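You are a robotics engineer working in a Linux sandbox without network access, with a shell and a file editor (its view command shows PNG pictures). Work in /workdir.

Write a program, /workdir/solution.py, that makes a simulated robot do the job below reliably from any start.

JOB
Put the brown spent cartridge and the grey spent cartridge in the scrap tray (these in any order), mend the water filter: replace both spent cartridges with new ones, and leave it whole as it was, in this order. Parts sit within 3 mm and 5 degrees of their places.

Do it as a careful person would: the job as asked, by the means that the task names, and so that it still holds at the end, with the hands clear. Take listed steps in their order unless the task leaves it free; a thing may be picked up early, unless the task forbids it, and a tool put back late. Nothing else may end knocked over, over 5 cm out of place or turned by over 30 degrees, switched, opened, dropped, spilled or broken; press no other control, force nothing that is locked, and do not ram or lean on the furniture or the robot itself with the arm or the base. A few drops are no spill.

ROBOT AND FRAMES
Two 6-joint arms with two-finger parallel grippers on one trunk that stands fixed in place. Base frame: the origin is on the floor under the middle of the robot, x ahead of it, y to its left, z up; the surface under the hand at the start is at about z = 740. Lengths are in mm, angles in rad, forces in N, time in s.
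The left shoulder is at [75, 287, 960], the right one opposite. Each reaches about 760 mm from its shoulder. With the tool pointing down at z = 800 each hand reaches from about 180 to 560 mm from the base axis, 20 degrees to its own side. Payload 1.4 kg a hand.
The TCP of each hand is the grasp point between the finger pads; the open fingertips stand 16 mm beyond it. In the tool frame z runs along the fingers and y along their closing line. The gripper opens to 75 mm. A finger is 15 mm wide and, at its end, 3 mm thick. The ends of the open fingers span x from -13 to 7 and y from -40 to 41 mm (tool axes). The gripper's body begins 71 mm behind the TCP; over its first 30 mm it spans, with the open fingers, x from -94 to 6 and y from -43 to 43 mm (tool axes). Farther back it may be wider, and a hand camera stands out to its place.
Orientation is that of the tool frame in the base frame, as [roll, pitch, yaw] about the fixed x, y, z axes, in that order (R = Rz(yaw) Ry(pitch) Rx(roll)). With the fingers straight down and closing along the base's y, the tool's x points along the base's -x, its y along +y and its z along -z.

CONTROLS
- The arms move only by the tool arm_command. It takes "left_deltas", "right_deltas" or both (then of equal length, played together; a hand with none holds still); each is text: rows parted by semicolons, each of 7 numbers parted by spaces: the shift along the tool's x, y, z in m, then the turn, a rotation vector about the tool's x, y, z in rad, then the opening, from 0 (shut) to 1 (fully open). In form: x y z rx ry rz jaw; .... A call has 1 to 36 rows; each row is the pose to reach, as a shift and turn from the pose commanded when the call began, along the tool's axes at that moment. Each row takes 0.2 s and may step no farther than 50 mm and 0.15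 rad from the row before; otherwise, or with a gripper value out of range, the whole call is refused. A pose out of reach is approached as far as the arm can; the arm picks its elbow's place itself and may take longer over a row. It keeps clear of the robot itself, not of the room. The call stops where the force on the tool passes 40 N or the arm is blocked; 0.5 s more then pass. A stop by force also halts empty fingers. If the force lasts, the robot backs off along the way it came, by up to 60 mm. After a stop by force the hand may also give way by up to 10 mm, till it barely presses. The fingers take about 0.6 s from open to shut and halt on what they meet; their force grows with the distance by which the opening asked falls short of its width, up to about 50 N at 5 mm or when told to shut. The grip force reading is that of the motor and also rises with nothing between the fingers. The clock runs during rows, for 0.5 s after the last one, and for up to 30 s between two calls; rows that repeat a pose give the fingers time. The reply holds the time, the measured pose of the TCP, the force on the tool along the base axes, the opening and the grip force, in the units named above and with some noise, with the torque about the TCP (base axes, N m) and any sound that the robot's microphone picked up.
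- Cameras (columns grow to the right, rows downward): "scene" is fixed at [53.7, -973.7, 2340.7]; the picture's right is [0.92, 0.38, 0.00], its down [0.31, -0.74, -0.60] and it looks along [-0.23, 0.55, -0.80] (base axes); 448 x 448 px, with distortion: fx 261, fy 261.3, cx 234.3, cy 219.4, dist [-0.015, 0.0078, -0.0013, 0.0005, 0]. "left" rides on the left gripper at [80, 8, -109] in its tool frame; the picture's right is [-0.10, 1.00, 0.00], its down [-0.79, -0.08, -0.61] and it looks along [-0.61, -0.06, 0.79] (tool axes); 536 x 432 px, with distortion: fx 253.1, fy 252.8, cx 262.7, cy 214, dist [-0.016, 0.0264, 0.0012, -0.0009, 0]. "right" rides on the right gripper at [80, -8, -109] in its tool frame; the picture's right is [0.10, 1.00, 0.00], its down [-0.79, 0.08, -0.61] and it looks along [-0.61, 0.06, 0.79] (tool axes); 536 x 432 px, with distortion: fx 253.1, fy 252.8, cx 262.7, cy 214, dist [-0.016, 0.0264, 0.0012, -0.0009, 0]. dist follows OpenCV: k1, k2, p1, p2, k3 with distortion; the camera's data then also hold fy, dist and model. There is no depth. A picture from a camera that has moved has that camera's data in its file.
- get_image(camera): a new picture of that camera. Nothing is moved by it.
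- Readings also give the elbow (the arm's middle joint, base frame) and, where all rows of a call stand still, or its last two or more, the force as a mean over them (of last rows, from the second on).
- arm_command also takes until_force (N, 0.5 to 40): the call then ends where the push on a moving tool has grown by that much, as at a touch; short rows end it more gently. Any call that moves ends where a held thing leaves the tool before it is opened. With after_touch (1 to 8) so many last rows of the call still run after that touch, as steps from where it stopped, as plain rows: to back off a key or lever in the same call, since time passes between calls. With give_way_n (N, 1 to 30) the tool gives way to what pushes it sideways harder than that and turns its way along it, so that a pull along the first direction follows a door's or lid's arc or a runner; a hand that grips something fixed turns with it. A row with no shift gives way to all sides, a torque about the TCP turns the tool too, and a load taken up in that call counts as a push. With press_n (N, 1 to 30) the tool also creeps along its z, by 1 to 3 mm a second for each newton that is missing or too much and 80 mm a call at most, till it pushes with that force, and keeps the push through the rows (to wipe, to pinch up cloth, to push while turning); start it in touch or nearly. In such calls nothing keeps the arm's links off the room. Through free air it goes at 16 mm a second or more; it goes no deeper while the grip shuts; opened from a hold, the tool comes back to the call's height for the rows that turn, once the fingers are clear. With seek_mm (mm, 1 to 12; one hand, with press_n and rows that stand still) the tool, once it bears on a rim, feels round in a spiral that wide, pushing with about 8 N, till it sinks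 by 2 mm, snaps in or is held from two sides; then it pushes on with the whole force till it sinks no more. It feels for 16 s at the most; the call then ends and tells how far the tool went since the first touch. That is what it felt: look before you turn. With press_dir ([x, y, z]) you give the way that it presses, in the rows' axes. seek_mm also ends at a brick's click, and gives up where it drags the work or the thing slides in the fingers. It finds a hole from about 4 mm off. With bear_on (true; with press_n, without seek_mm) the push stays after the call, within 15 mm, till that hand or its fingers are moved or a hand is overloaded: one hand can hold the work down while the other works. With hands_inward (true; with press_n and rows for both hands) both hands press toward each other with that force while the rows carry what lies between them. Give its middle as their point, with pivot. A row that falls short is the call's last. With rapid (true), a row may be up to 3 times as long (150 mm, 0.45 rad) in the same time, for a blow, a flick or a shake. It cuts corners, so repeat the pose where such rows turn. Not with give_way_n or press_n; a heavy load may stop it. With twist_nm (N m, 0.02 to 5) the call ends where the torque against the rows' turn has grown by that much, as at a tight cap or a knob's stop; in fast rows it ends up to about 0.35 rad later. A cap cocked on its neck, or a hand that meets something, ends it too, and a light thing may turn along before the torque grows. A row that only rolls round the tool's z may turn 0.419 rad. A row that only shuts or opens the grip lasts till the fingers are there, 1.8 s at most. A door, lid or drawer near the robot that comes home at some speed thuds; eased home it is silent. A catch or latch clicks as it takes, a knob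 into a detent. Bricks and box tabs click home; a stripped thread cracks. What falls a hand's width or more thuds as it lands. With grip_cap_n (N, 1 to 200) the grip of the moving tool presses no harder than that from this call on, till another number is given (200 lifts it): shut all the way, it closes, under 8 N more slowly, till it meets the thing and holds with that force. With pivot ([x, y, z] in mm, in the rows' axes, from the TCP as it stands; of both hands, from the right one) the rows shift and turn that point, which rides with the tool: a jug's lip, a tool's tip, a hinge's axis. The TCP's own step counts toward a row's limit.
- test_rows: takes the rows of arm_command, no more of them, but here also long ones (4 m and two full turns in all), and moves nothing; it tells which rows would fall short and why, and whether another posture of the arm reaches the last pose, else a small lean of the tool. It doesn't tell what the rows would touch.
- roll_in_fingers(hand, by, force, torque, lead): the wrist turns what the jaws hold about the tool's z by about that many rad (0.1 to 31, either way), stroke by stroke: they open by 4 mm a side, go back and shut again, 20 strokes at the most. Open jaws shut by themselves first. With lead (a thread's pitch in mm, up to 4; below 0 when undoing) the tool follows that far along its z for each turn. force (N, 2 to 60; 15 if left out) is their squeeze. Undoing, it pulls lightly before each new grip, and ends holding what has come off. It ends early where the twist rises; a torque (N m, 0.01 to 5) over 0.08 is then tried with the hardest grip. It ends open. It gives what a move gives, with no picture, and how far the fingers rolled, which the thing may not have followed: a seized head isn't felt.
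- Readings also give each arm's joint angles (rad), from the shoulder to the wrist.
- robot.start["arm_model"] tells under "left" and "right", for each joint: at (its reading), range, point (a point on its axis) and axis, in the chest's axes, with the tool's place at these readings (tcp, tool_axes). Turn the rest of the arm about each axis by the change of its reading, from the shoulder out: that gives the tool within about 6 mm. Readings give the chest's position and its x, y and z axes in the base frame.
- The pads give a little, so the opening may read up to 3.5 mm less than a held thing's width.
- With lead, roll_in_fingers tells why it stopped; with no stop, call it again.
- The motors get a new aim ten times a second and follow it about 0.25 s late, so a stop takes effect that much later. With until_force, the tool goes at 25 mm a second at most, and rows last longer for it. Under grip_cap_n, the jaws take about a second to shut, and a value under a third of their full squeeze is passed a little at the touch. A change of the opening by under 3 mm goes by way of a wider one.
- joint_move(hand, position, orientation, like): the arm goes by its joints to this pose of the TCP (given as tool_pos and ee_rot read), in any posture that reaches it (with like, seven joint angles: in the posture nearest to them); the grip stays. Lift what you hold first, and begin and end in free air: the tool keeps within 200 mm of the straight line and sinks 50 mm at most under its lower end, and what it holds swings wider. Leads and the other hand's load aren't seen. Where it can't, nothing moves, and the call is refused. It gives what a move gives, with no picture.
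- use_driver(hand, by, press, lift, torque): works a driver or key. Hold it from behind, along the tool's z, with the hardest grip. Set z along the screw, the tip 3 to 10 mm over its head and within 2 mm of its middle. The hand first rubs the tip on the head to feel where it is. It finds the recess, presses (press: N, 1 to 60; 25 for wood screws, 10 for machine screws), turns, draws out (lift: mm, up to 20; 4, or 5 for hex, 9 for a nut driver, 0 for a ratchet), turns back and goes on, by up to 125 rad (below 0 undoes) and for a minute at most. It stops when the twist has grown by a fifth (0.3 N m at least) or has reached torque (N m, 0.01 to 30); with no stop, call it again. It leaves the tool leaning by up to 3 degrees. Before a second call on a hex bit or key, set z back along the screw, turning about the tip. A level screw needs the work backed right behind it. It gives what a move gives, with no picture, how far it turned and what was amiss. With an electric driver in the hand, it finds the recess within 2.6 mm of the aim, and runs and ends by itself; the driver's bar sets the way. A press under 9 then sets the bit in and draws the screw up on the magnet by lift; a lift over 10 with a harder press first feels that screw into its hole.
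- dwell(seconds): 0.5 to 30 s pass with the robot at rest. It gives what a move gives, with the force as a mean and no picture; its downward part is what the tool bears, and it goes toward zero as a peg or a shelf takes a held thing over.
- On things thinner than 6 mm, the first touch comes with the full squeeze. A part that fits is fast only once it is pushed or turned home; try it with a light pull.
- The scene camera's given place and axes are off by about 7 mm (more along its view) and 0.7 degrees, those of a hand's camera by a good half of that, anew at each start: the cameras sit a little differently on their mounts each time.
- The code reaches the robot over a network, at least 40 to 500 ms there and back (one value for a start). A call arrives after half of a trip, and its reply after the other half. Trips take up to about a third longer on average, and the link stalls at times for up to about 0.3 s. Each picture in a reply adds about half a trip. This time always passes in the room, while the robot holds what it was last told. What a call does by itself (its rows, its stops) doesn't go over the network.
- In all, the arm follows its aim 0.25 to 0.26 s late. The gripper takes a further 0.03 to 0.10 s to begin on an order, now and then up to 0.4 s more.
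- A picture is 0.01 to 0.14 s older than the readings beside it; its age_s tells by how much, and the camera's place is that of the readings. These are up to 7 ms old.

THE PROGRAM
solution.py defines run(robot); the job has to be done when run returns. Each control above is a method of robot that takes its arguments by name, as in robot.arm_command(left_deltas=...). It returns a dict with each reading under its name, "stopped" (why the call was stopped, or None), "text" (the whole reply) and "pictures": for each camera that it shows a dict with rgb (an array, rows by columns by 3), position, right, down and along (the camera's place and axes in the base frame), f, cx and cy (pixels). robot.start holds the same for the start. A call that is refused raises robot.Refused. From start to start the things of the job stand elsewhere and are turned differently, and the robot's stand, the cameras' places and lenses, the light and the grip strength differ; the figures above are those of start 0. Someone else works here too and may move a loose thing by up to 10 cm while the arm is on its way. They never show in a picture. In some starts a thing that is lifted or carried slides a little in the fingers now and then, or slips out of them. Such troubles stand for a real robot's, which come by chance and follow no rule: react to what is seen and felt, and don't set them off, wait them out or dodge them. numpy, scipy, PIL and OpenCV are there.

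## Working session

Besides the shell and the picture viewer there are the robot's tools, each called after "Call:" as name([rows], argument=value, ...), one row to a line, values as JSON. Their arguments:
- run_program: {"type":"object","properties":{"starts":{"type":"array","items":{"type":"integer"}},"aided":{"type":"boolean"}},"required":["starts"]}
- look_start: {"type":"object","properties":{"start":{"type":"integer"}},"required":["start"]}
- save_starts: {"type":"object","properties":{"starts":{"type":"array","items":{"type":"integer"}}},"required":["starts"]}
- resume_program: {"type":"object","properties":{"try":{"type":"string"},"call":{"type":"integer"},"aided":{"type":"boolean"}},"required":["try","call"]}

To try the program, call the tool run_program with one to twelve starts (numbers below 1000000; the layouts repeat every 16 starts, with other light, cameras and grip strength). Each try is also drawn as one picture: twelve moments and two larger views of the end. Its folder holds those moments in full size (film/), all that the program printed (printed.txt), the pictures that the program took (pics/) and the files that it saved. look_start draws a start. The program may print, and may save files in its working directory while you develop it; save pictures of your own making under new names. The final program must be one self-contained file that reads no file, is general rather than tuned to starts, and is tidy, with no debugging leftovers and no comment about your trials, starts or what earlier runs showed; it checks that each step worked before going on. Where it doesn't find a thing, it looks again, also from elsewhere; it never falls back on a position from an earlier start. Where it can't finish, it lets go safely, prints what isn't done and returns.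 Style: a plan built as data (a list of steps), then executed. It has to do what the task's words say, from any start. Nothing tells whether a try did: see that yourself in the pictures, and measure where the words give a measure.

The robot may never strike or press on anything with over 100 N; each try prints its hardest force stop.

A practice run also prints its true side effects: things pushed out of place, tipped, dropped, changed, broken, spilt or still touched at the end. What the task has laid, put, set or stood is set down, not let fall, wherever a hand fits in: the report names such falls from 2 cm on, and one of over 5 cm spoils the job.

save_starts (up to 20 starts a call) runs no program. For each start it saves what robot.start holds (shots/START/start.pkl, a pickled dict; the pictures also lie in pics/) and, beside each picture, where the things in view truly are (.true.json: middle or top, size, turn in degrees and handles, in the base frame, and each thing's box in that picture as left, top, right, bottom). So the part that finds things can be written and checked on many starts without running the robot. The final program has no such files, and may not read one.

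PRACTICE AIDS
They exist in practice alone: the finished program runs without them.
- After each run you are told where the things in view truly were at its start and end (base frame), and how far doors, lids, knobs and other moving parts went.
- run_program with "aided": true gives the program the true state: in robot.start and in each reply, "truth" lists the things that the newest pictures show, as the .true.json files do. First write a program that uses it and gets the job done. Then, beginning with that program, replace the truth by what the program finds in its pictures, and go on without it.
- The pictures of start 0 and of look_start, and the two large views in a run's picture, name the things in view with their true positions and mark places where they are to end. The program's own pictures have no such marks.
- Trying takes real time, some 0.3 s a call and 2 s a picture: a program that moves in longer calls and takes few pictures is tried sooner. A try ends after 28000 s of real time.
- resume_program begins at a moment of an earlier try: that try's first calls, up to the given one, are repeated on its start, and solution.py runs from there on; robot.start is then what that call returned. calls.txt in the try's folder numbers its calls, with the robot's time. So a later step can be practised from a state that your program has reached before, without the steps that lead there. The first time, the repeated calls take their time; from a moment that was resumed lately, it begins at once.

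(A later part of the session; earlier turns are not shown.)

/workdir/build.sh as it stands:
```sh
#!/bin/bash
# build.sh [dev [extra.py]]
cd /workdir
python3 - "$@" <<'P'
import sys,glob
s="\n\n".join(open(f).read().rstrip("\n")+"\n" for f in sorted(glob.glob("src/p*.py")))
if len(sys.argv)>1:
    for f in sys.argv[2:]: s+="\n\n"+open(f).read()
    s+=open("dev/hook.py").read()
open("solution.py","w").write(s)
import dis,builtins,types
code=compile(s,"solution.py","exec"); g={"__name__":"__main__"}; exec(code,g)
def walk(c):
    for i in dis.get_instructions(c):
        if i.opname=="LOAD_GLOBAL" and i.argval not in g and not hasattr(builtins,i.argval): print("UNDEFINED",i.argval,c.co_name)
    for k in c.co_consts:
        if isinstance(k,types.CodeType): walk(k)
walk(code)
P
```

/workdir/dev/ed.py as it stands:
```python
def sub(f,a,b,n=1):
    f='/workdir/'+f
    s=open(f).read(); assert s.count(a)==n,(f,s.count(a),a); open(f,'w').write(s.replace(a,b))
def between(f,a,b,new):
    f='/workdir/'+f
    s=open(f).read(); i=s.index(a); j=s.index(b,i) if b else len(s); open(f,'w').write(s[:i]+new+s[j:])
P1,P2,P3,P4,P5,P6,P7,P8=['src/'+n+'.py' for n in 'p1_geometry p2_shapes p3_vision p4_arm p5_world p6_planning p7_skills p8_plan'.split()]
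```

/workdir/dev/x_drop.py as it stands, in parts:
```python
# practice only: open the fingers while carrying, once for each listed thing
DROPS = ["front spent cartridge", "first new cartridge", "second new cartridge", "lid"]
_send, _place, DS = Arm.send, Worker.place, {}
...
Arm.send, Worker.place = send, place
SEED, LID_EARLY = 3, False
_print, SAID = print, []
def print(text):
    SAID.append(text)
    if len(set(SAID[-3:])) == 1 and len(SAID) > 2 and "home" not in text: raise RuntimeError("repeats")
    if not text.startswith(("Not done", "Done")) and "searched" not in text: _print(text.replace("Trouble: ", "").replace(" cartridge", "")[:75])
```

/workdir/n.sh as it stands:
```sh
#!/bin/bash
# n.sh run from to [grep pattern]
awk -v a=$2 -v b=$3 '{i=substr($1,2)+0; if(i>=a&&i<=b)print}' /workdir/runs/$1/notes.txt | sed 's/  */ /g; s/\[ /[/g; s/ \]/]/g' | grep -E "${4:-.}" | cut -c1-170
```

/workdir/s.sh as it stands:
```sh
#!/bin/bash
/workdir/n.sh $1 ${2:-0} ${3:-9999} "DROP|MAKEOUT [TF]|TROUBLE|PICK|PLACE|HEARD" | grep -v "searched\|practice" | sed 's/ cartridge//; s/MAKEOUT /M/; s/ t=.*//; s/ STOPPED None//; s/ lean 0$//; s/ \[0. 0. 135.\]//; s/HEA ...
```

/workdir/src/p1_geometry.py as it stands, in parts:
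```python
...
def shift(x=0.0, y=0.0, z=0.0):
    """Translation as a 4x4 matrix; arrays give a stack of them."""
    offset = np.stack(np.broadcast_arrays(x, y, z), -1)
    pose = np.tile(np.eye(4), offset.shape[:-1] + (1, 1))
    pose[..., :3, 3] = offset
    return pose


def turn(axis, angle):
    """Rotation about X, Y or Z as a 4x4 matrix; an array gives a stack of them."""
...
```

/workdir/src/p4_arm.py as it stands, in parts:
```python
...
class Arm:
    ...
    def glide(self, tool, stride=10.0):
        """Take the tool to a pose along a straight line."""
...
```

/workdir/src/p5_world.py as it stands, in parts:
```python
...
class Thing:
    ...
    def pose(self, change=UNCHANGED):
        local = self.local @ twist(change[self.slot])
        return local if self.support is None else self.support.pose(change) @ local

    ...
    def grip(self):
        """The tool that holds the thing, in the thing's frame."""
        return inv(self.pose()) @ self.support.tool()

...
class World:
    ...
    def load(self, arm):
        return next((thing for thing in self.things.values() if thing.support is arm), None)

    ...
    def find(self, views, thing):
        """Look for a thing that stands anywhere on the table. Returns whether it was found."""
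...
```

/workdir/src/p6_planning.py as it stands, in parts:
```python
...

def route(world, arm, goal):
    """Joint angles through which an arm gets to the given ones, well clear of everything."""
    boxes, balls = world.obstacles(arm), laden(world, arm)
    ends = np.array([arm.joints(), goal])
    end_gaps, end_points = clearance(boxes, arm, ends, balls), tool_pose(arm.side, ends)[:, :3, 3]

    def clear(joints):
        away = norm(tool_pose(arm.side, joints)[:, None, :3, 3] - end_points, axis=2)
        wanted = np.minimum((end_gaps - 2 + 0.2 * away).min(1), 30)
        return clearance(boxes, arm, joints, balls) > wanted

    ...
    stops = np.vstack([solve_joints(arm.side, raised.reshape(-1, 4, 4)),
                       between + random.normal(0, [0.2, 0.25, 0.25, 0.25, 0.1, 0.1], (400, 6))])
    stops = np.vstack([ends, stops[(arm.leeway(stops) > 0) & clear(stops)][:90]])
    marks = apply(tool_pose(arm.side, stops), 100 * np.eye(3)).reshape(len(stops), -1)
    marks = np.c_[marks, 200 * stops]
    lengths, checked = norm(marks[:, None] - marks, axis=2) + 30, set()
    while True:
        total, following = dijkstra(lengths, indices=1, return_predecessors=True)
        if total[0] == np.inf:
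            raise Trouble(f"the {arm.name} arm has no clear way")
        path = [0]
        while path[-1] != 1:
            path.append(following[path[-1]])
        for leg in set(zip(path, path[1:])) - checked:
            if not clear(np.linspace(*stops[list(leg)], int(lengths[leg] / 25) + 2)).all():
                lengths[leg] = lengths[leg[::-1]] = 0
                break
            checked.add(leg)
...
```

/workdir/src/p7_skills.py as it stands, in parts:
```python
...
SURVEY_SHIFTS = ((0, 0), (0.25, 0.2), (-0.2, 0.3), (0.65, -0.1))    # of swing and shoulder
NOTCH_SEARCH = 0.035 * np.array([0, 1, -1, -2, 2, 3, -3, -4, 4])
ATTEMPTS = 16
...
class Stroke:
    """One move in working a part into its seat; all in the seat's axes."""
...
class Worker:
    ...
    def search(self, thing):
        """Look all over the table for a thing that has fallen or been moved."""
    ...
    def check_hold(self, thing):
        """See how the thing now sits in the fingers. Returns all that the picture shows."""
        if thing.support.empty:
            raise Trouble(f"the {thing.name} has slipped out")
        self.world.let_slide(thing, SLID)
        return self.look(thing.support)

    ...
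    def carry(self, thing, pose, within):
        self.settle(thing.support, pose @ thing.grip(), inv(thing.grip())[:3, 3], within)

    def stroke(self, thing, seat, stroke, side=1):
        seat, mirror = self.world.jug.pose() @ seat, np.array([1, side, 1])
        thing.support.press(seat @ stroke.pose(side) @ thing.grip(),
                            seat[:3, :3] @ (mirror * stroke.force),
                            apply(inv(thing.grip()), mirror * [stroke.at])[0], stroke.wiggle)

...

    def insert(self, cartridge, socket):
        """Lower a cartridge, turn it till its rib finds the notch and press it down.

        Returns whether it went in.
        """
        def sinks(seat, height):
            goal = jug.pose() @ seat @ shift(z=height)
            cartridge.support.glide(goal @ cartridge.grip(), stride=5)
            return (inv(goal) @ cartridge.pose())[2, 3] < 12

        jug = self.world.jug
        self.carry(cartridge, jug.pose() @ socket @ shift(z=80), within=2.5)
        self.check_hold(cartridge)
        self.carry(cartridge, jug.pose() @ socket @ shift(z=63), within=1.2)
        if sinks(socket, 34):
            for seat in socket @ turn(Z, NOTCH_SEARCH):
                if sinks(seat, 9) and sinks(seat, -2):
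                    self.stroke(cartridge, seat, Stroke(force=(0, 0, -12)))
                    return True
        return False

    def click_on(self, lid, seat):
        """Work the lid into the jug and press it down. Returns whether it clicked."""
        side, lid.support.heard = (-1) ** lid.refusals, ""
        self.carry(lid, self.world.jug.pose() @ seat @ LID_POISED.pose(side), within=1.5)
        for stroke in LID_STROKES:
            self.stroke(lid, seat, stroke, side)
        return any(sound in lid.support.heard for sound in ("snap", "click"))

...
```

Call:
run_program(starts=[57,58,59,60,61,62,63,64,65,66,67,68], aided=true)

```text
start 57: the program ran to its end; ended at 410 s after 215 calls; force stops 0; side effects: none; picture: runs/044_start57/film.png
truly, at the start (base frame, mm): spent cartridge middle [448.0, -120.0, 828.0], turned -59.0 degrees; scrap tray top [378.0, 223.0, 744.0], turned -45.0 degrees; spent cartridge middle [494.0, -198.0, 828.0], turned -59.0 degrees; filter jug middle [480.0, -168.0, 811.0], turned -59.0 degrees; new cartridge middle [527.0, 53.0, 783.0], turned 146.0 degrees; new cartridge middle [600.0, -67.0, 783.0], turned 137.0 degrees; jug lid middle [467.0, -146.0, 894.0], turned -59.0 degrees; scrap tray middle [378.0, 223.0, 755.0], turned -45.0 degrees
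truly, at the end (base frame, mm): spent cartridge middle [439.0, 235.0, 787.0], turned -90.0 degrees; spent cartridge middle [370.0, 160.0, 787.0], turned 30.0 degrees; filter jug middle [480.0, -168.0, 811.0], turned -59.0 degrees; new cartridge middle [448.0, -121.0, 828.0], turned -59.0 degrees; new cartridge middle [494.0, -198.0, 828.0], turned -59.0 degrees; jug lid middle [467.0, -147.0, 894.0], turned -59.0 degrees; scrap tray middle [378.0, 223.0, 755.0], turned -45.0 degrees
the right arm has no clear way

start 58: the program ran to its end; ended at 403 s after 203 calls; force stops 0; side effects: none; picture: runs/044_start58/film.png
truly, at the start (base frame, mm): scrap tray top [718.0, 117.0, 744.0], turned -135.0 degrees; filter jug middle [439.0, 43.0, 811.0], turned -144.0 degrees; new cartridge middle [598.0, -13.0, 783.0], turned 108.0 degrees; new cartridge middle [360.0, -339.0, 783.0], turned -77.0 degrees; jug lid middle [459.0, 58.0, 894.0], turned -144.0 degrees
truly, at the end (base frame, mm): spent cartridge middle [703.0, 181.0, 787.0], turned -120.0 degrees; spent cartridge middle [684.0, 106.0, 787.0], turned 136.0 degrees; filter jug middle [439.0, 43.0, 811.0], turned -144.0 degrees; new cartridge middle [483.0, 79.0, 828.0], turned -143.0 degrees; new cartridge middle [411.0, 26.0, 828.0], turned -144.0 degrees; jug lid middle [459.0, 58.0, 894.0], turned -144.0 degrees

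start 59: the program ran to its end; ended at 384 s after 199 calls; force stops 0; side effects: none; picture: runs/044_start59/film.png
truly, at the start (base frame, mm): scrap tray top [308.0, 364.0, 744.0], turned -45.0 degrees; filter jug middle [405.0, 8.0, 811.0], turned -52.0 degrees; new cartridge middle [649.0, -81.0, 783.0], turned -72.0 degrees; new cartridge middle [583.0, 86.0, 783.0], turned -109.0 degrees; jug lid middle [390.0, 27.0, 894.0], turned -52.0 degrees; scrap tray middle [308.0, 364.0, 755.0], turned -45.0 degrees
truly, at the end (base frame, mm): spent cartridge middle [367.0, 376.0, 787.0], turned -87.0 degrees; spent cartridge middle [293.0, 305.0, 787.0], turned -90.0 degrees; filter jug middle [405.0, 8.0, 811.0], turned -52.0 degrees; jug lid middle [390.0, 27.0, 894.0], turned -52.0 degrees; scrap tray middle [308.0, 364.0, 755.0], turned -45.0 degrees

start 60: the program ran to its end; ended at 476 s after 232 calls; force stops 0; side effects: none; picture: runs/044_start60/film.png
truly, at the start (base frame, mm): spent cartridge middle [440.0, -181.0, 828.0], turned -89.0 degrees; scrap tray top [575.0, 240.0, 744.0], turned -90.0 degrees; spent cartridge middle [441.0, -271.0, 828.0], turned -89.0 degrees; filter jug middle [443.0, -237.0, 811.0], turned -89.0 degrees; new cartridge middle [627.0, 77.0, 783.0], turned 176.0 degrees; new cartridge middle [542.0, -34.0, 783.0], turned -89.0 degrees; jug lid middle [443.0, -213.0, 894.0], turned -89.0 degrees
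truly, at the end (base frame, mm): spent cartridge middle [629.0, 199.0, 787.0], turned 30.0 degrees; spent cartridge middle [522.0, 203.0, 787.0], turned -57.0 degrees; filter jug middle [443.0, -239.0, 811.0], turned -89.0 degrees; new cartridge middle [441.0, -273.0, 828.0], turned -89.0 degrees; new cartridge middle [439.0, -182.0, 828.0], turned -89.0 degrees; jug lid middle [442.0, -214.0, 894.0], turned -89.0 degrees
the first new has moved
the lid did not go home

start 61: the program ran to its end; ended at 509 s after 236 calls; force stops 0; side effects: none; picture: runs/044_start61/film.png
truly, at the start (base frame, mm): scrap tray top [308.0, 293.0, 744.0], turned -45.0 degrees; filter jug middle [412.0, -32.0, 811.0], turned -19.0 degrees; new cartridge middle [464.0, 173.0, 783.0], turned 33.0 degrees; new cartridge middle [714.0, -30.0, 783.0], turned -120.0 degrees; jug lid middle [389.0, -23.0, 894.0], turned -19.0 degrees; scrap tray middle [308.0, 293.0, 755.0], turned -45.0 degrees; leaflet middle [657.0, 269.0, 873.0], turned -43.0 degrees
truly, at the end (base frame, mm): spent cartridge middle [366.0, 306.0, 787.0], turned -90.0 degrees; scrap tray top [308.0, 293.0, 744.0], turned -45.0 degrees; spent cartridge middle [294.0, 233.0, 787.0], turned -105.0 degrees; filter jug middle [413.0, -31.0, 811.0], turned -19.0 degrees; new cartridge middle [359.0, -16.0, 828.0], turned -19.0 degrees; new cartridge middle [444.0, -45.0, 828.0], turned -19.0 degrees; jug lid middle [389.0, -23.0, 894.0], turned -19.0 degrees; scrap tray middle [308.0, 293.0, 755.0], turned -45.0 degrees
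the first new did not go home
the first new did not go home

start 62: the program ran to its end; ended at 524 s after 263 calls; force stops 0; side effects: none; picture: runs/044_start62/film.png
truly, at the start (base frame, mm): spent cartridge middle [414.0, -40.0, 828.0], turned -61.0 degrees; scrap tray top [308.0, 293.0, 744.0], turned -45.0 degrees; spent cartridge middle [458.0, -118.0, 828.0], turned -61.0 degrees; filter jug middle [444.0, -88.0, 811.0], turned -61.0 degrees; new cartridge middle [253.0, 59.0, 783.0], turned 163.0 degrees; new cartridge middle [698.0, -163.0, 783.0], turned -2.0 degrees; jug lid middle [432.0, -67.0, 894.0], turned -61.0 degrees; scrap tray middle [308.0, 293.0, 755.0], turned -45.0 degrees
truly, at the end (base frame, mm): spent cartridge middle [367.0, 307.0, 787.0], turned -91.0 degrees; spent cartridge middle [295.0, 232.0, 787.0], turned -30.0 degrees; filter jug middle [444.0, -88.0, 811.0], turned -61.0 degrees; jug lid middle [432.0, -67.0, 894.0], turned -61.0 degrees; scrap tray middle [308.0, 293.0, 755.0], turned -45.0 degrees
stopped in row 8 (right hand): the held thing left the tool; the commanded 
the second new had to be searched for

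start 63: the program ran to its end; ended at 433 s after 203 calls; force stops 0; side effects: none; picture: runs/044_start63/film.png
truly, at the start (base frame, mm): scrap tray top [308.0, 294.0, 744.0], turned -45.0 degrees; filter jug middle [438.0, -96.0, 811.0], turned -52.0 degrees; new cartridge middle [280.0, 74.0, 783.0], turned -110.0 degrees; new cartridge middle [620.0, -60.0, 783.0], turned 42.0 degrees; jug lid middle [423.0, -76.0, 894.0], turned -52.0 degrees; scrap tray middle [308.0, 294.0, 755.0], turned -45.0 degrees
truly, at the end (base frame, mm): spent cartridge middle [365.0, 307.0, 787.0], turned -90.0 degrees; spent cartridge middle [296.0, 236.0, 787.0], turned 60.0 degrees; filter jug middle [438.0, -96.0, 811.0], turned -52.0 degrees; jug lid middle [423.0, -76.0, 894.0], turned -52.0 degrees; scrap tray middle [308.0, 294.0, 755.0], turned -45.0 degrees

start 64: the program ran to its end; ended at 439 s after 195 calls; force stops 0; side effects: none; picture: runs/044_start64/film.png
truly, at the start (base frame, mm): scrap tray top [308.0, 294.0, 744.0], turned -45.0 degrees; filter jug middle [438.0, -61.0, 811.0], turned -69.0 degrees; new cartridge middle [732.0, -81.0, 783.0], turned -53.0 degrees; new cartridge middle [617.0, 26.0, 783.0], turned -83.0 degrees; jug lid middle [430.0, -38.0, 894.0], turned -69.0 degrees; scrap tray middle [308.0, 294.0, 755.0], turned -45.0 degrees
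truly, at the end (base frame, mm): spent cartridge middle [363.0, 306.0, 787.0], turned -90.0 degrees; spent cartridge middle [292.0, 233.0, 787.0], turned -30.0 degrees; filter jug middle [439.0, -61.0, 811.0], turned -69.0 degrees; jug lid middle [430.0, -38.0, 894.0], turned -69.0 degrees; scrap tray middle [308.0, 294.0, 755.0], turned -45.0 degrees

start 65: the program ran to its end; ended at 432 s after 233 calls; force stops 0; side effects: none; picture: runs/044_start65/film.png
truly, at the start (base frame, mm): spent cartridge middle [451.0, 85.0, 828.0], turned -131.0 degrees; scrap tray top [718.0, 46.0, 744.0], turned -135.0 degrees; spent cartridge middle [393.0, 17.0, 828.0], turned -131.0 degrees; filter jug middle [416.0, 40.0, 811.0], turned -131.0 degrees; new cartridge middle [482.0, -89.0, 783.0], turned -77.0 degrees; new cartridge middle [446.0, -238.0, 783.0], turned 112.0 degrees; jug lid middle [432.0, 59.0, 894.0], turned -131.0 degrees
truly, at the end (base frame, mm): spent cartridge middle [655.0, 61.0, 787.0], turned -136.0 degrees; spent cartridge middle [726.0, 85.0, 787.0], turned -105.0 degrees; filter jug middle [415.0, 39.0, 811.0], turned -130.0 degrees; new cartridge middle [391.0, 16.0, 828.0], turned -131.0 degrees; new cartridge middle [450.0, 84.0, 828.0], turned -130.0 degrees; jug lid middle [431.0, 58.0, 894.0], turned -130.0 degrees
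the first new has moved
the lid did not go home

start 66: the program ran to its end; ended at 388 s after 205 calls; force stops 0; side effects: none; picture: runs/044_start66/film.png
truly, at the start (base frame, mm): scrap tray top [308.0, 294.0, 744.0], turned -45.0 degrees; filter jug middle [429.0, 22.0, 811.0], turned -37.0 degrees; new cartridge middle [476.0, 187.0, 783.0], turned 168.0 degrees; new cartridge middle [633.0, -109.0, 783.0], turned 23.0 degrees; jug lid middle [409.0, 37.0, 894.0], turned -37.0 degrees; scrap tray middle [308.0, 294.0, 755.0], turned -45.0 degrees
truly, at the end (base frame, mm): spent cartridge middle [368.0, 307.0, 787.0], turned -105.0 degrees; spent cartridge middle [295.0, 236.0, 787.0], turned -105.0 degrees; filter jug middle [434.0, 24.0, 811.0], turned -36.0 degrees; new cartridge middle [386.0, 56.0, 828.0], turned -37.0 degrees; new cartridge middle [459.0, 2.0, 828.0], turned -36.0 degrees; jug lid middle [414.0, 39.0, 894.0], turned -36.0 degrees; scrap tray middle [308.0, 293.0, 755.0], turned -45.0 degrees

start 67: the program ran to its end; ended at 516 s after 228 calls; force stops 0; side effects: none; picture: runs/044_start67/film.png
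truly, at the start (base frame, mm): spent cartridge middle [427.0, -24.0, 828.0], turned -40.0 degrees; scrap tray top [449.0, 223.0, 744.0], turned -45.0 degrees; filter jug middle [473.0, -58.0, 811.0], turned -40.0 degrees; new cartridge middle [698.0, -92.0, 783.0], turned 38.0 degrees; new cartridge middle [539.0, 74.0, 783.0], turned -100.0 degrees; jug lid middle [454.0, -42.0, 894.0], turned -40.0 degrees; scrap tray middle [449.0, 223.0, 755.0], turned -45.0 degrees
truly, at the end (base frame, mm): spent cartridge middle [506.0, 230.0, 787.0], turned -90.0 degrees; spent cartridge middle [435.0, 162.0, 787.0], turned -61.0 degrees; filter jug middle [472.0, -58.0, 811.0], turned -40.0 degrees; new cartridge middle [838.0, -112.0, 766.0], turned 66.0 degrees; new cartridge middle [427.0, -25.0, 828.0], turned -40.0 degrees; jug lid middle [337.0, 400.0, 758.0], turned 46.0 degrees
stopped in row 11 (right hand): the held thing left the tool; the commanded
the second new had to be searched for
no hand can take the second new there
no hand can take the second new there
no hand can take the second new there
no hand can take the second new there
no hand can take the second new there
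no hand can take the second new there
no hand can take the second new there
no hand can take the second new there
no hand can take the second new there
no hand can take the second new there
no hand can take the second new there
no hand can take the second new there
no hand can take the second new there
no hand can take the second new there
Giving up: 16 attempts with the second new were in vain
Not done: seat a new in the rear socket
Not done: click the lid on

start 68: the program ran to its end; ended at 738 s after 342 calls; force stops 0; side effects: none; picture: runs/044_start68/film.png
truly, at the start (base frame, mm): scrap tray top [308.0, 294.0, 744.0], turned -45.0 degrees; filter jug middle [433.0, -82.0, 811.0], turned -24.0 degrees; new cartridge middle [487.0, 143.0, 783.0], turned -40.0 degrees; new cartridge middle [644.0, -58.0, 783.0], turned 55.0 degrees; jug lid middle [411.0, -72.0, 894.0], turned -24.0 degrees; scrap tray middle [308.0, 294.0, 755.0], turned -45.0 degrees; leaflet middle [701.0, 169.0, 873.0], turned -41.0 degrees
truly, at the end (base frame, mm): spent cartridge middle [368.0, 308.0, 787.0], turned -105.0 degrees; spent cartridge middle [300.0, 234.0, 787.0], turned 60.0 degrees; filter jug middle [434.0, -82.0, 811.0], turned -24.0 degrees; new cartridge middle [381.0, -61.0, 828.0], turned -24.0 degrees; new cartridge middle [463.0, -99.0, 828.0], turned -25.0 degrees; jug lid middle [411.0, -72.0, 894.0], turned -24.0 degrees; scrap tray middle [308.0, 294.0, 755.0], turned -45.0 degrees
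the first new has slipped out
stopped in row 1 (left hand): the held thing left the tool; the commanded p
the first new had to be searched for
stopped in row 8 (left hand): the held thing left the tool; the commanded p
the first new had to be searched for
```

```bash
cd /workdir; cat > dev/slips.py <<'EOF'
import glob,re,collections
N=collections.Counter();S=collections.Counter()
for f in sorted(glob.glob('/workdir/runs/0[2-9]*/notes.txt')):
    pick=None
    for l in open(f):
        m=re.match(r'\[(\d+)\] PICK (\w+) (.*) w(\d+) tilt (\d+) head (-?\d+)',l)
        if m: pick=m.groups(); key=(pick[2].split()[-2] if ' ' in pick[2] else 'lid',pick[3]); N[key]+=1; place=''
        if 'PLACE' in l: place=l.split()[0]+('jug' if ' jug ' in l else 'other')
        if 'DROP' in l: pick=None
        if pick and 'TROUBLE' in l and ('left the tool' in l or 'slipped' in l): print(f[14:-10],*pick,place,l.split()[0],l[l.find('row'):][:6]); S[key]+=1; pick=None
print({k:(S[k],N[k]) for k in sorted(N)})
EOF
python3 dev/slips.py | sed 's/ cartridge//'
```

```text
029_start23 100 left first new 12 40 180 [111]other [112] row 8 
034_start18 254 left first new 34 20 -107 [266]jug [267] row 13
036_start32 354 left lid 18 30 180  [363] row 8 
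036_start41 92 left first new 12 30 -0 [103]other [106] row 6 
040_start14 27 left lid 18 30 180 [41]other [42] row 14
040_start14 251 left first new 12 30 180  [261] row 8 
040_start27 142 right first new 32 20 -90 [155]jug [156] row 4 
040_start41 373 left second new 52 120 -49  [384] row 8 
041_start14 478 left lid 18 30 180  [491] row 7 
042_start50 144 left first new 34 20 -107 [154]jug [155] row 12
044_start62 145 right second new 32 40 -90  [154] row 8 
044_start67 135 right second new 20 60 -163 [145]other [146] row 11
044_start68 97 left first new 12 20 180  [106] 

044_start68 150 left first new 52 110 -159 [161]other [162] row 8 
{('lid', '18'): (3, 121), ('lid', '49'): (0, 12), ('new', '12'): (4, 115), ('new', '20'): (1, 20), ('new', '32'): (2, 41), ('new', '34'): (2, 15), ('new', '52'): (2, 31), ('spent', '12'): (0, 109), ('spent', '32'): (0, 35), ('spent', '52'): (0, 7)}
```

```bash
cd /workdir && ./s.sh 044_start57; ./s.sh 044_start61; grep -n "TROUBLE" runs/044_start6[015]/notes.txt | cut -c1-90
```

```text
[27] ^ R lid w18 t20 h-0;[36] pop;[37] v R lid None [300. 50. 740.];[46] ^ L front spent w12 t40 h180;[58] v L front spent tray [-35. -52. 4.];[70] ^ R rear spent w12 t30 h180;[80] v R rear spent tray [-35. 52. 4.];[88] ^ L first new w12 t20 h-0;[99] v L first new None [250. 425. 740.];[106] ^ L first new w12 t40 h180;[115] v L first new jug [-32.5 0. 45.];[131] ^ L second new w12 t50 h-0;[141] v L second new None [225. 250. 740.];[149] ^ R second new w12 t30 h180;[162] v R second new jug [57.5 0. 45.];[179] ^ R lid w18 t20 h-0;[189] v R lid jug;[189] TROUBLE the R arm has no clear way;[191] v R lid jug;[209] snap;
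[27] ^ R lid w18 t30 h180;[36] pop;[37] v R lid None [600. -275. 740.];[47] ^ L front spent w12 t20 h180;[58] v L front spent tray [-35. -52. 4.];[68] ^ L rear spent w12 t30 h180;[80] v L rear spent tray [-35. 52. 4.];[94] ^ L first new w12 t20 h180;[106] v L first new jug [-32.5 0. 45.];[116] TROUBLE the first new did not go home;[117] v L first new jug [-32.5 0. 45.];[127] TROUBLE the first new did not go home;[128] v L first new jug [-32.5 0. 45.];[148] ^ R second new w20 t60 h-17;[161] v R second new None [425. 175. 740.];[170] ^ L second new w12 t30 h180;[182] v L second new jug [57.5 0. 45.];[201] ^ R lid w18 t30 h180;[213] v R lid jug;[230] snap;
runs/044_start60/notes.txt:180:[109] TROUBLE the first new cartridge has moved
runs/044_start60/notes.txt:322:[211] TROUBLE the lid did not go home
runs/044_start61/notes.txt:192:[116] TROUBLE the first new cartridge did not go home
runs/044_start61/notes.txt:209:[127] TROUBLE the first new cartridge did not go home
runs/044_start65/notes.txt:173:[98] TROUBLE the first new cartridge has moved
runs/044_start65/notes.txt:342:[208] TROUBLE the lid did not go home
```

```bash
cd /workdir && ./n.sh 044_start61 107 145 "glide|first new|jug|stroke" | cut -c1-128 | sed 's/ w [0-9.]*$//; s/first new c/c/'; ./n.sh 044_start57 186 190 | cut -c1-120
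```

```text
[108] see l 314/314 d362 x1 o1 jug [399.1 -36.4 811.3] -19.6 lean 0.3 | err [-12.9 -4.4 0.3] -0.6 tilt 0
[108] see l 52/55 d201 x0 o1 c [344.2 -21.4 949.3] -19.2 lean 0.6 | err [-13.8 -2.4 1.3] -0.2 tilt 0
[109] glide l [343.7 -15.3 949.5] miss [-1.8 1. -5.1] [0.9 0.8 0.3] F [2. -2.4 -0.3]
[110] glide l [343.7 -15.3 949.5] miss [-1.9 1.3 -2.8] [0.4 0.3 -0.1] F [0.5 -0.7 -1.]
[111] glide l [343.7 -15.3 949.5] miss [-0.4 0.1 -0.2] [0.1 0.1 -0.1] F [-1.2 -0.1 -1.8]
[112] see l 342/342 d325 x3 o1 jug [399.6 -35.9 811.3] -19.6 lean 0.3 | err [-12.4 -3.9 0.3] -0.6 tilt 0
[112] see l 66/69 d201 x0 o1 c [344.7 -19.9 909.1] -19.8 lean 0.2 | err [-13.3 -1.9 2.1] 0.2 tilt 1
[113] glide l [344.2 -15. 932.3] miss [-1.4 -0.4 1.8] [-0.1 -0.3 -0.2] F [1. -1. -1.1]
[114] glide l [344.2 -15. 932.3] miss [-0.6 -0. 1.4] [-0.4 -0.1 -0.1] F [-0.2 0.3 -1.5]
[115] glide l [344. -15. 903.3] miss [0.9 -0.3 21.4] [-1.1 -0.7 -0.3] F [0.9 -1.9 9.2]
[116] glide l [344.9 -15.3 989.3] miss [-1.6 1.2 -5.4] [0.8 0.7 -0.1] F [0.3 1.5 -2.3]
[116] TROUBLE the cartridge did not go home
[117] PLACE left cartridge jug [-32.5 0. 45.] lean 0
[119] see l 316/320 d361 x0 o1 jug [399.6 -36.4 811.2] -19.6 lean 0.4 | err [-12.4 -4.4 0.2] -0.6 tilt 0
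[119] see l 52/56 d201 x0 o1 c [343.6 -18.8 947.3] -19.6 lean 1.0 | err [-13.4 -2.8 1.3] 0.4 tilt 0
[120] glide l [344.3 -15.1 949.5] miss [-1.9 1.7 -4.1] [0.6 0.9 0.1] F [1. -2.2 -0.9]
[121] glide l [344.3 -15.1 949.5] miss [-1.4 1.5 -4.] [0.6 0.6 0.1] F [-0.2 -0.6 -1.8]
[122] glide l [344.3 -15.1 949.5] miss [0.1 0.3 -1.4] [0.2 0.2 0.1] F [-0.4 0. -2.]
[123] see l 350/350 d323 x0 o1 jug [399.5 -36.2 811.2] -19.6 lean 0.4 | err [-12.5 -4.2 0.2] -0.6 tilt 0
[123] see l 67/70 d201 x0 o1 c [346.1 -19.5 907.5] -19.5 lean 0.1 | err [-13.9 -2.5 2.5] -0.5 tilt 0
[124] glide l [344.2 -14.9 932.5] miss [0.3 0. 1.2] [-0.2 -0.4 -0.1] F [1.9 -1.2 0.3]
[125] glide l [344.2 -14.9 932.5] miss [0.1 0.4 1.4] [-0.1 -0.3 -0.] F [-1.6 1.4 -1.6]
[126] glide l [344. -15. 903.5] miss [0.6 -1. 21.4] [-0.8 -1. -0.2] F [1.4 -1.5 9.]
[127] glide l [344.6 -16. 989.4] miss [-1.9 3.3 -7.1] [0.7 0.7 0.] F [-0.7 1.9 -1.7]
[127] TROUBLE the cartridge did not go home
[128] PLACE left cartridge jug [-32.5 0. 45.] lean 0
[130] see l 316/319 d360 x0 o1 jug [399.6 -36.5 811.2] -19.7 lean 0.4 | err [-12.4 -4.5 0.2] -0.7 tilt 0
[130] see l 52/57 d201 x0 o1 c [343.8 -17.1 946.] -19.8 lean 0.7 | err [-13.2 -3.1 2.] 0.2 tilt 0
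[131] glide l [344.4 -15.1 949.5] miss [-2.2 1.6 -0.9] [0.6 0.4 -0.1] F [0.7 -0.4 -0.5]
[132] glide l [344.4 -15.1 949.5] miss [-1.3 1.5 -2.8] [0.4 0.4 -0.] F [-0.2 -0.9 -1.3]
[133] glide l [344.4 -15.1 949.5] miss [-0.2 0.5 -2.8] [0.1 0.1 -0.1] F [1.9 -1.4 -0.1]
[134] see l 346/348 d322 x0 o1 jug [399.7 -36.1 811.2] -19.6 lean 0.4 | err [-12.3 -4.1 0.2] -0.6 tilt 0
[134] see l 66/70 d201 x0 o1 c [346. -19.8 906.1] -19.7 lean 0.2 | err [-14. -2.8 2.1] 0.3 tilt 0
[135] glide l [344.4 -14.9 932.4] miss [-0.1 0.1 1.3] [-0.1 -0.3 -0.1] F [-0.7 2.5 0.4]
[136] glide l [344.2 -15. 903.4] miss [-1.5 1.2 3.1] [0.3 0.1 -0.1] F [-0.9 1.6 -0.1]
[137] glide l [344. -15. 878.4] miss [-1.6 1.4 2.6] [0.1 -0.1 -0.1] F [-0.3 0.3 0.]
[138] glide l [344. -15. 867.4] miss [-1.6 0.8 3.4] [0.2 0. -0.1] F [0.6 0.2 0.4]
[139] stroke [-4.1 0.3 -0.5] [0. 0.6 -0.1] F [-1.3 1.5 10.1] 
[140] glide l [341.1 -13.8 868.] miss [1.2 -0.5 2.6] [-0.2 -0.1 0.1] F [-2.1 2.3 -0.6]
[142] glide l [344.4 -16.6 914.8] miss [0.1 -0.2 -5.2] [0.4 0.3 -0.1] F [0.4 -0.1 -0.2]
[143] see l 333/354 d289 x1 o1 jug [399.3 -35.8 811.2] -19.5 lean 0.4 | err [-12.7 -3.8 0.2] -0.5 tilt 0
[143] see l 75/78 d233 x0 o1 c [343.6 -19.5 829.7] -19.8 lean 0.7 | err [-14.4 -3.5 1.7] -0.8 tilt 0
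[186] glide r [300. 52.9 774.6] miss [0.2 0.2 0.4] [0. -0. 0.1] F [0.5 0.3 2.2] w 47.4
[188] glide r [299. 52.6 823.8] miss [-3. -2. -6.6] [-0.8 0.9 0.] F [0.8 -0.6 -1.3] w 17.3
[189] see r 222/228 d160 x0 o1 lid [296.7 50. 803.3] 134.6 lean 1.4 | err [1.7 -2. 2.3] -1.4 tilt 1
[189] see r 91/109 d237 x2 o1 rear spent [374.2 155.5 787.7] 28.9 lean 0.3 | err [4.2 -4.5 0.7] -1.1 tilt 0
[189] PLACE right lid jug [0. 0. 135.] lean 0
[189] TROUBLE the right arm has no clear way
```

```bash
cd /workdir/dev && cat > /tmp/e.py <<'EOF'
from ed import *
between(P7,'    def insert(self, cartridge, socket):','    def click_on(','''    def insert(self, cartridge, socket):
        """Feel for the socket, turn the cartridge till its rib finds the notch and press it down.

        Returns whether it went in.
        """
        def sinks(seat, height):
            goal = jug.pose() @ seat @ shift(z=height)
            cartridge.support.glide(goal @ cartridge.grip(), stride=5)
            return (inv(goal) @ cartridge.pose())[2, 3] < 12

        def enters(seat):
            self.carry(cartridge, jug.pose() @ seat @ shift(z=63), within=1.2)
            return sinks(seat, 34)

        jug = self.world.jug
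        self.carry(cartridge, jug.pose() @ socket @ shift(z=80), within=2.5)
        self.check_hold(cartridge)
        if any(enters(socket @ shift(*offset)) for offset in SOCKET_SEARCH):
            for seat in socket @ turn(Z, NOTCH_SEARCH):
                if sinks(seat, 9) and sinks(seat, -2):
                    self.stroke(cartridge, seat, Stroke(force=(0, 0, -12)))
                    return True
        return False

''')
sub(P7,'NOTCH_SEARCH = ','SOCKET_SEARCH = ((0, 0), (-2.5, 0), (2.5, 0), (0, -2.5), (0, 2.5))\nNOTCH_SEARCH = ')
sub(P6,'''def route(world, arm, goal):
    """Joint angles through which an arm gets to the given ones, well clear of everything."""''','''def route(world, arm, goal, margin=30):
    """Joint angles through which an arm gets to the given ones, if need be with less margin."""''')
sub(P6,'0.2 * away).min(1), 30)','0.2 * away).min(1), margin)')
sub(P6,'''        if total[0] == np.inf:
''','''        if total[0] == np.inf and margin > 10:
            return route(world, arm, goal, margin - 10)
        if total[0] == np.inf:
''')
EOF
PYTHONPATH=. python3 /tmp/e.py; cd ..; ./n.sh 044_start60 196 232 "stroke|HEARD|TROUB|see . .* (lid|jug)" | cut -c1-128;  ./n.sh 044_start65 196 232 "stroke|HEARD|TROUB|see . .* (lid|jug)" | cut -c1-128; ./s.sh 044_start60 180; ./s.sh 044_start65 170
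```

```text
[199] see r 227/245 d159 x0 o1 lid [494.6 -519.5 800.7] -178.9 lean 1.6 | err [-2.4 -10.5 0.7] -0.9 tilt 1
[201] see r NO jug [449.6 -246. 811.] -90.5 lean 0.2 | err [6.6 -9. -0.] -1.5 tilt 0
[201] see r 210/211 d160 x0 o1 lid [451.6 -222.6 934.7] -90.8 lean 0.7 | err [5.6 -8.6 1.7] -0.8 tilt 1
[203] see l 103/185 d467 x3 o1 jug [450. -246.1 810.9] -90.5 lean 0.2 | err [7. -9.1 -0.1] -1.5 tilt 0
[203] see l 96/149 d400 x2 o1 lid [451.6 -222.6 934.3] -90.9 lean 0.6 | err [6.6 -9.6 1.3] -0.9 tilt 1
[205] stroke [-7.4 -6. 8.6] [-4.5 3.1 -0.1] F [3.7 1.2 5.9] 
[206] stroke [-7.4 1.9 7.5] [-3.2 3. 0.6] F [-6.4 -0.7 2.1] 
[207] stroke [-8.4 -0.7 5.] [0. 3.6 0.4] F [0.9 0.8 7.1] 
[208] stroke [-2.1 -1.4 4.6] [-0.4 2.9 -0.2] F [0.7 6.8 5.6] 
[209] stroke [0.2 -1.9 4.3] [-0.3 1.3 -0.5] F [0.8 3.9 10.] 
[210] stroke [-4.4 -2.1 2.9] [-0.5 1.9 -0.1] F [-2.5 -1.3 17.5] 
[211] TROUBLE the lid did not go home
[215] see r NO jug [450. -246.3 811.] -90.5 lean 0.2 | err [7. -9.3 -0.] -1.5 tilt 0
[215] see r 207/211 d160 x0 o1 lid [450.4 -223.4 934.1] -90.4 lean 1.2 | err [6.4 -9.4 1.1] -1.4 tilt 1
[217] see l 76/128 d476 x0 o1 jug [450. -247.2 810.9] -90.4 lean 0.2 | err [7. -10.2 -0.1] -1.4 tilt 0
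[217] see l 107/141 d401 x1 o1 lid [450.4 -223.3 933.8] -90.4 lean 1.1 | err [6.4 -9.3 0.8] -1.4 tilt 1
[221] stroke [-8.4 5. 10.8] [4.3 3.7 -0.1] F [2.9 1.4 4.3] 
[222] stroke [-7. -1.5 10.8] [3.9 3.5 -0.3] F [7. 1.5 4.3] 
[223] stroke [-6.6 -5.7 6.] [-0.8 3.5 -0.6] F [-1.2 -0.4 2.4] 
[224] stroke [-1.6 -4.1 5.5] [-0.6 2.8 -0.2] F [-3.6 7. 3.] 
[225] stroke [4. -3.5 1.1] [-0.6 -0.3 -0.4] F [-2.4 4. 6.5] 
[226] HEARD snap STOPPED None
[226] stroke [-1. -3.8 -0.8] [-0.8 0.3 -0.1] F [-3.9 -1.1 13.3] 
[230] see r 197/205 d196 x0 o1 lid [447.7 -222.3 894.1] -90.2 lean 0.4 | err [5.7 -8.3 0.1] -1.2 tilt 0
[198] see r NO jug [420.8 40. 811.8] -131.1 lean 0.4 | err [4.8 -0. 0.8] -0.1 tilt 0
[198] see r 173/236 d148 x0 o1 lid [432.5 55.2 936.1] -131.3 lean 1.5 | err [5.5 -3.8 2.1] -0.3 tilt 1
[202] stroke [-4.4 -5.2 9.1] [-4.5 2.8 0.1] F [0. 0.5 3.3] 
[203] stroke [-4. 5.3 8.4] [-3.4 3. 0.] F [-4.4 1.3 0.6] 
[204] stroke [-4.8 4.6 5.1] [-0.1 2.9 -0.1] F [1. 4.3 4.1] 
[205] stroke [0.3 2.7 5.1] [-0.2 3.1 -0.2] F [5.3 4.6 3.] 
[206] stroke [6.6 1.7 3.4] [-0.3 -0.6 -0.6] F [0.3 0.1 5.4] 
[207] stroke [5.3 0.8 2.2] [-0.3 -0.6 -0.6] F [-3.7 -3.7 15.] 
[208] TROUBLE the lid did not go home
[211] see r NO jug [420.8 40. 811.8] -131.1 lean 0.4 | err [4.8 1. 0.8] -0.1 tilt 0
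[211] see r 189/252 d150 x1 o1 lid [436.1 56.5 936.4] -131.4 lean 1.3 | err [5.1 -3.5 2.4] -0.4 tilt 1
[213] see l NO jug [420.8 40. 811.8] -131.1 lean 0.4 | err [4.8 1. 0.8] -0.1 tilt 0
[213] see l NO lid [436.1 56.4 936.4] -131.4 lean 1.3 | err [5.1 -3.6 2.4] -0.4 tilt 1
[216] see l 300/305 d463 x1 o1 jug [420.9 38.8 811.8] -131.4 lean 0.4 | err [4.9 -0.2 0.8] -0.4 tilt 0
[219] see r NO jug [420. 39.2 811.8] -131.4 lean 0.4 | err [4. 0.2 0.8] -0.4 tilt 0
[219] see r 183/248 d150 x0 o1 lid [433.8 54.9 935.1] -131.6 lean 1.1 | err [5.8 -4.1 2.1] -0.6 tilt 1
[223] stroke [-4.5 5. 10.7] [4.3 3. 0.] F [0.8 1.1 3.4] 
[224] stroke [-4.7 -2.3 10.] [3.2 3.2 -0.1] F [5.8 -0.7 3.5] 
[225] stroke [-4.5 -1.9 6.8] [-0.2 3.1 -0.1] F [2.8 -1.7 3.2] 
[226] stroke [1.6 1.8 6.] [0.3 2.8 -0.4] F [6.8 6.4 4.3] 
[227] HEARD snap STOPPED None
[227] stroke [7.5 -0.2 -0.5] [-0. -1.2 0.4] F [3.8 2.5 5.6] 
[228] stroke [5.9 -0.3 -1.3] [0. -0.8 0.4] F [1.5 1. 15.7] 
[232] see r 199/221 d184 x0 o1 lid [436.2 55.8 895.4] -130.9 lean 1.8 | err [5.2 -2.2 1.4] -0.9 tilt 0
[189] ^ R lid w18 t10 h-0;[199] v R lid jug;[211] TROUBLE the lid did not go home;[212] v R lid jug;[226] snap;
[178] ^ R lid w18 t30 h-0;[188] v R lid jug;[208] TROUBLE the lid did not go home;[209] v R lid jug;[227] snap;
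```

```bash
cd /workdir/dev && cat > drops.py <<'EOF'
import glob,re,pickle,numpy as np
R=[]
for f in sorted(glob.glob('/workdir/runs/03[3-9]*/notes.txt')+glob.glob('/workdir/runs/0[4-9]*/notes.txt')):
    L=None;ls=open(f).read().split('\n');name=None
    for k,l in enumerate(ls):
        m=re.match(r'\[(\d+)\] PICK (\w+) (.*) w(\d+)',l)
        if m: name=m[3]
        if name and name!='lid' and ('DROP' in l or 'TROUBLE' in l and ('left the tool' in l or 'slipped' in l)):
            i=int(l[1:l.index(']')])
            if 'DROP' in l: p=np.array(l[l.rindex('[')+1:-1].split(),float)
            else:
                L=L or pickle.load(open(f.replace('notes.txt','log.pkl'),'rb'))
                while L[i][0]!='arm_command': i-=1
                p=np.array(L[i][2][list(L[i][1])[0][:-7]+'_tool_pos'])
            j=next((j for j in range(k,len(ls)) if 'MAKEOUT True' in ls[j]),None)
            if j: m=re.search(r'\[([-\d. ]+)\] \S+ lean (\S+)',ls[j-1][6:]); q=np.array(m[1].split(),float); R.append((int(p[2]-825),int(np.hypot(*(q-p)[:2])),'J' if q[2]>820 else 'U' if float(m[2])<10 else ''))
            else: R.append((int(p[2]-825),-1,''))
            name=None
print(' '.join(f"{h}:{d}{s}" for h,d,s in sorted(R)))
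EOF
python3 drops.py
```

```text
-9:10 12:14 15:-1 34:76 35:116 36:206 40:48 44:-1 44:14U 44:85 45:-1 45:118 47:135 47:227 48:118 50:10U 50:68 51:4U 51:74 56:-1 60:111 64:51 66:42U 67:103 68:108 74:6U 89:66 91:81 92:19U 101:47 101:89 102:-1 102:27U 111:19U 111:122 112:96 112:159 120:177 123:143 123:276 145:69U 149:-1 149:22U 153:9U 153:45 158:96 160:19J 160:20J 160:24J 162:6J 163:52J 168:36J 172:10J 172:23J 172:56J 173:-1 173:210 174:56J 175:-1 175:10J 175:47J 176:199 177:65J 177:257 178:51J 180:15J 186:7J 187:236 194:-1 197:48J 197:129 198:-1 198:133 200:234 201:136
```

```bash
cd /workdir && sed -i 's/SEED, LID_EARLY = 3, False/SEED, LID_EARLY = 4, True/; s/^DROPS = \["front spent cartridge", /DROPS = [/' dev/x_drop.py && ./build.sh dev dev/x_drop.py
```

```text
(no output)
```

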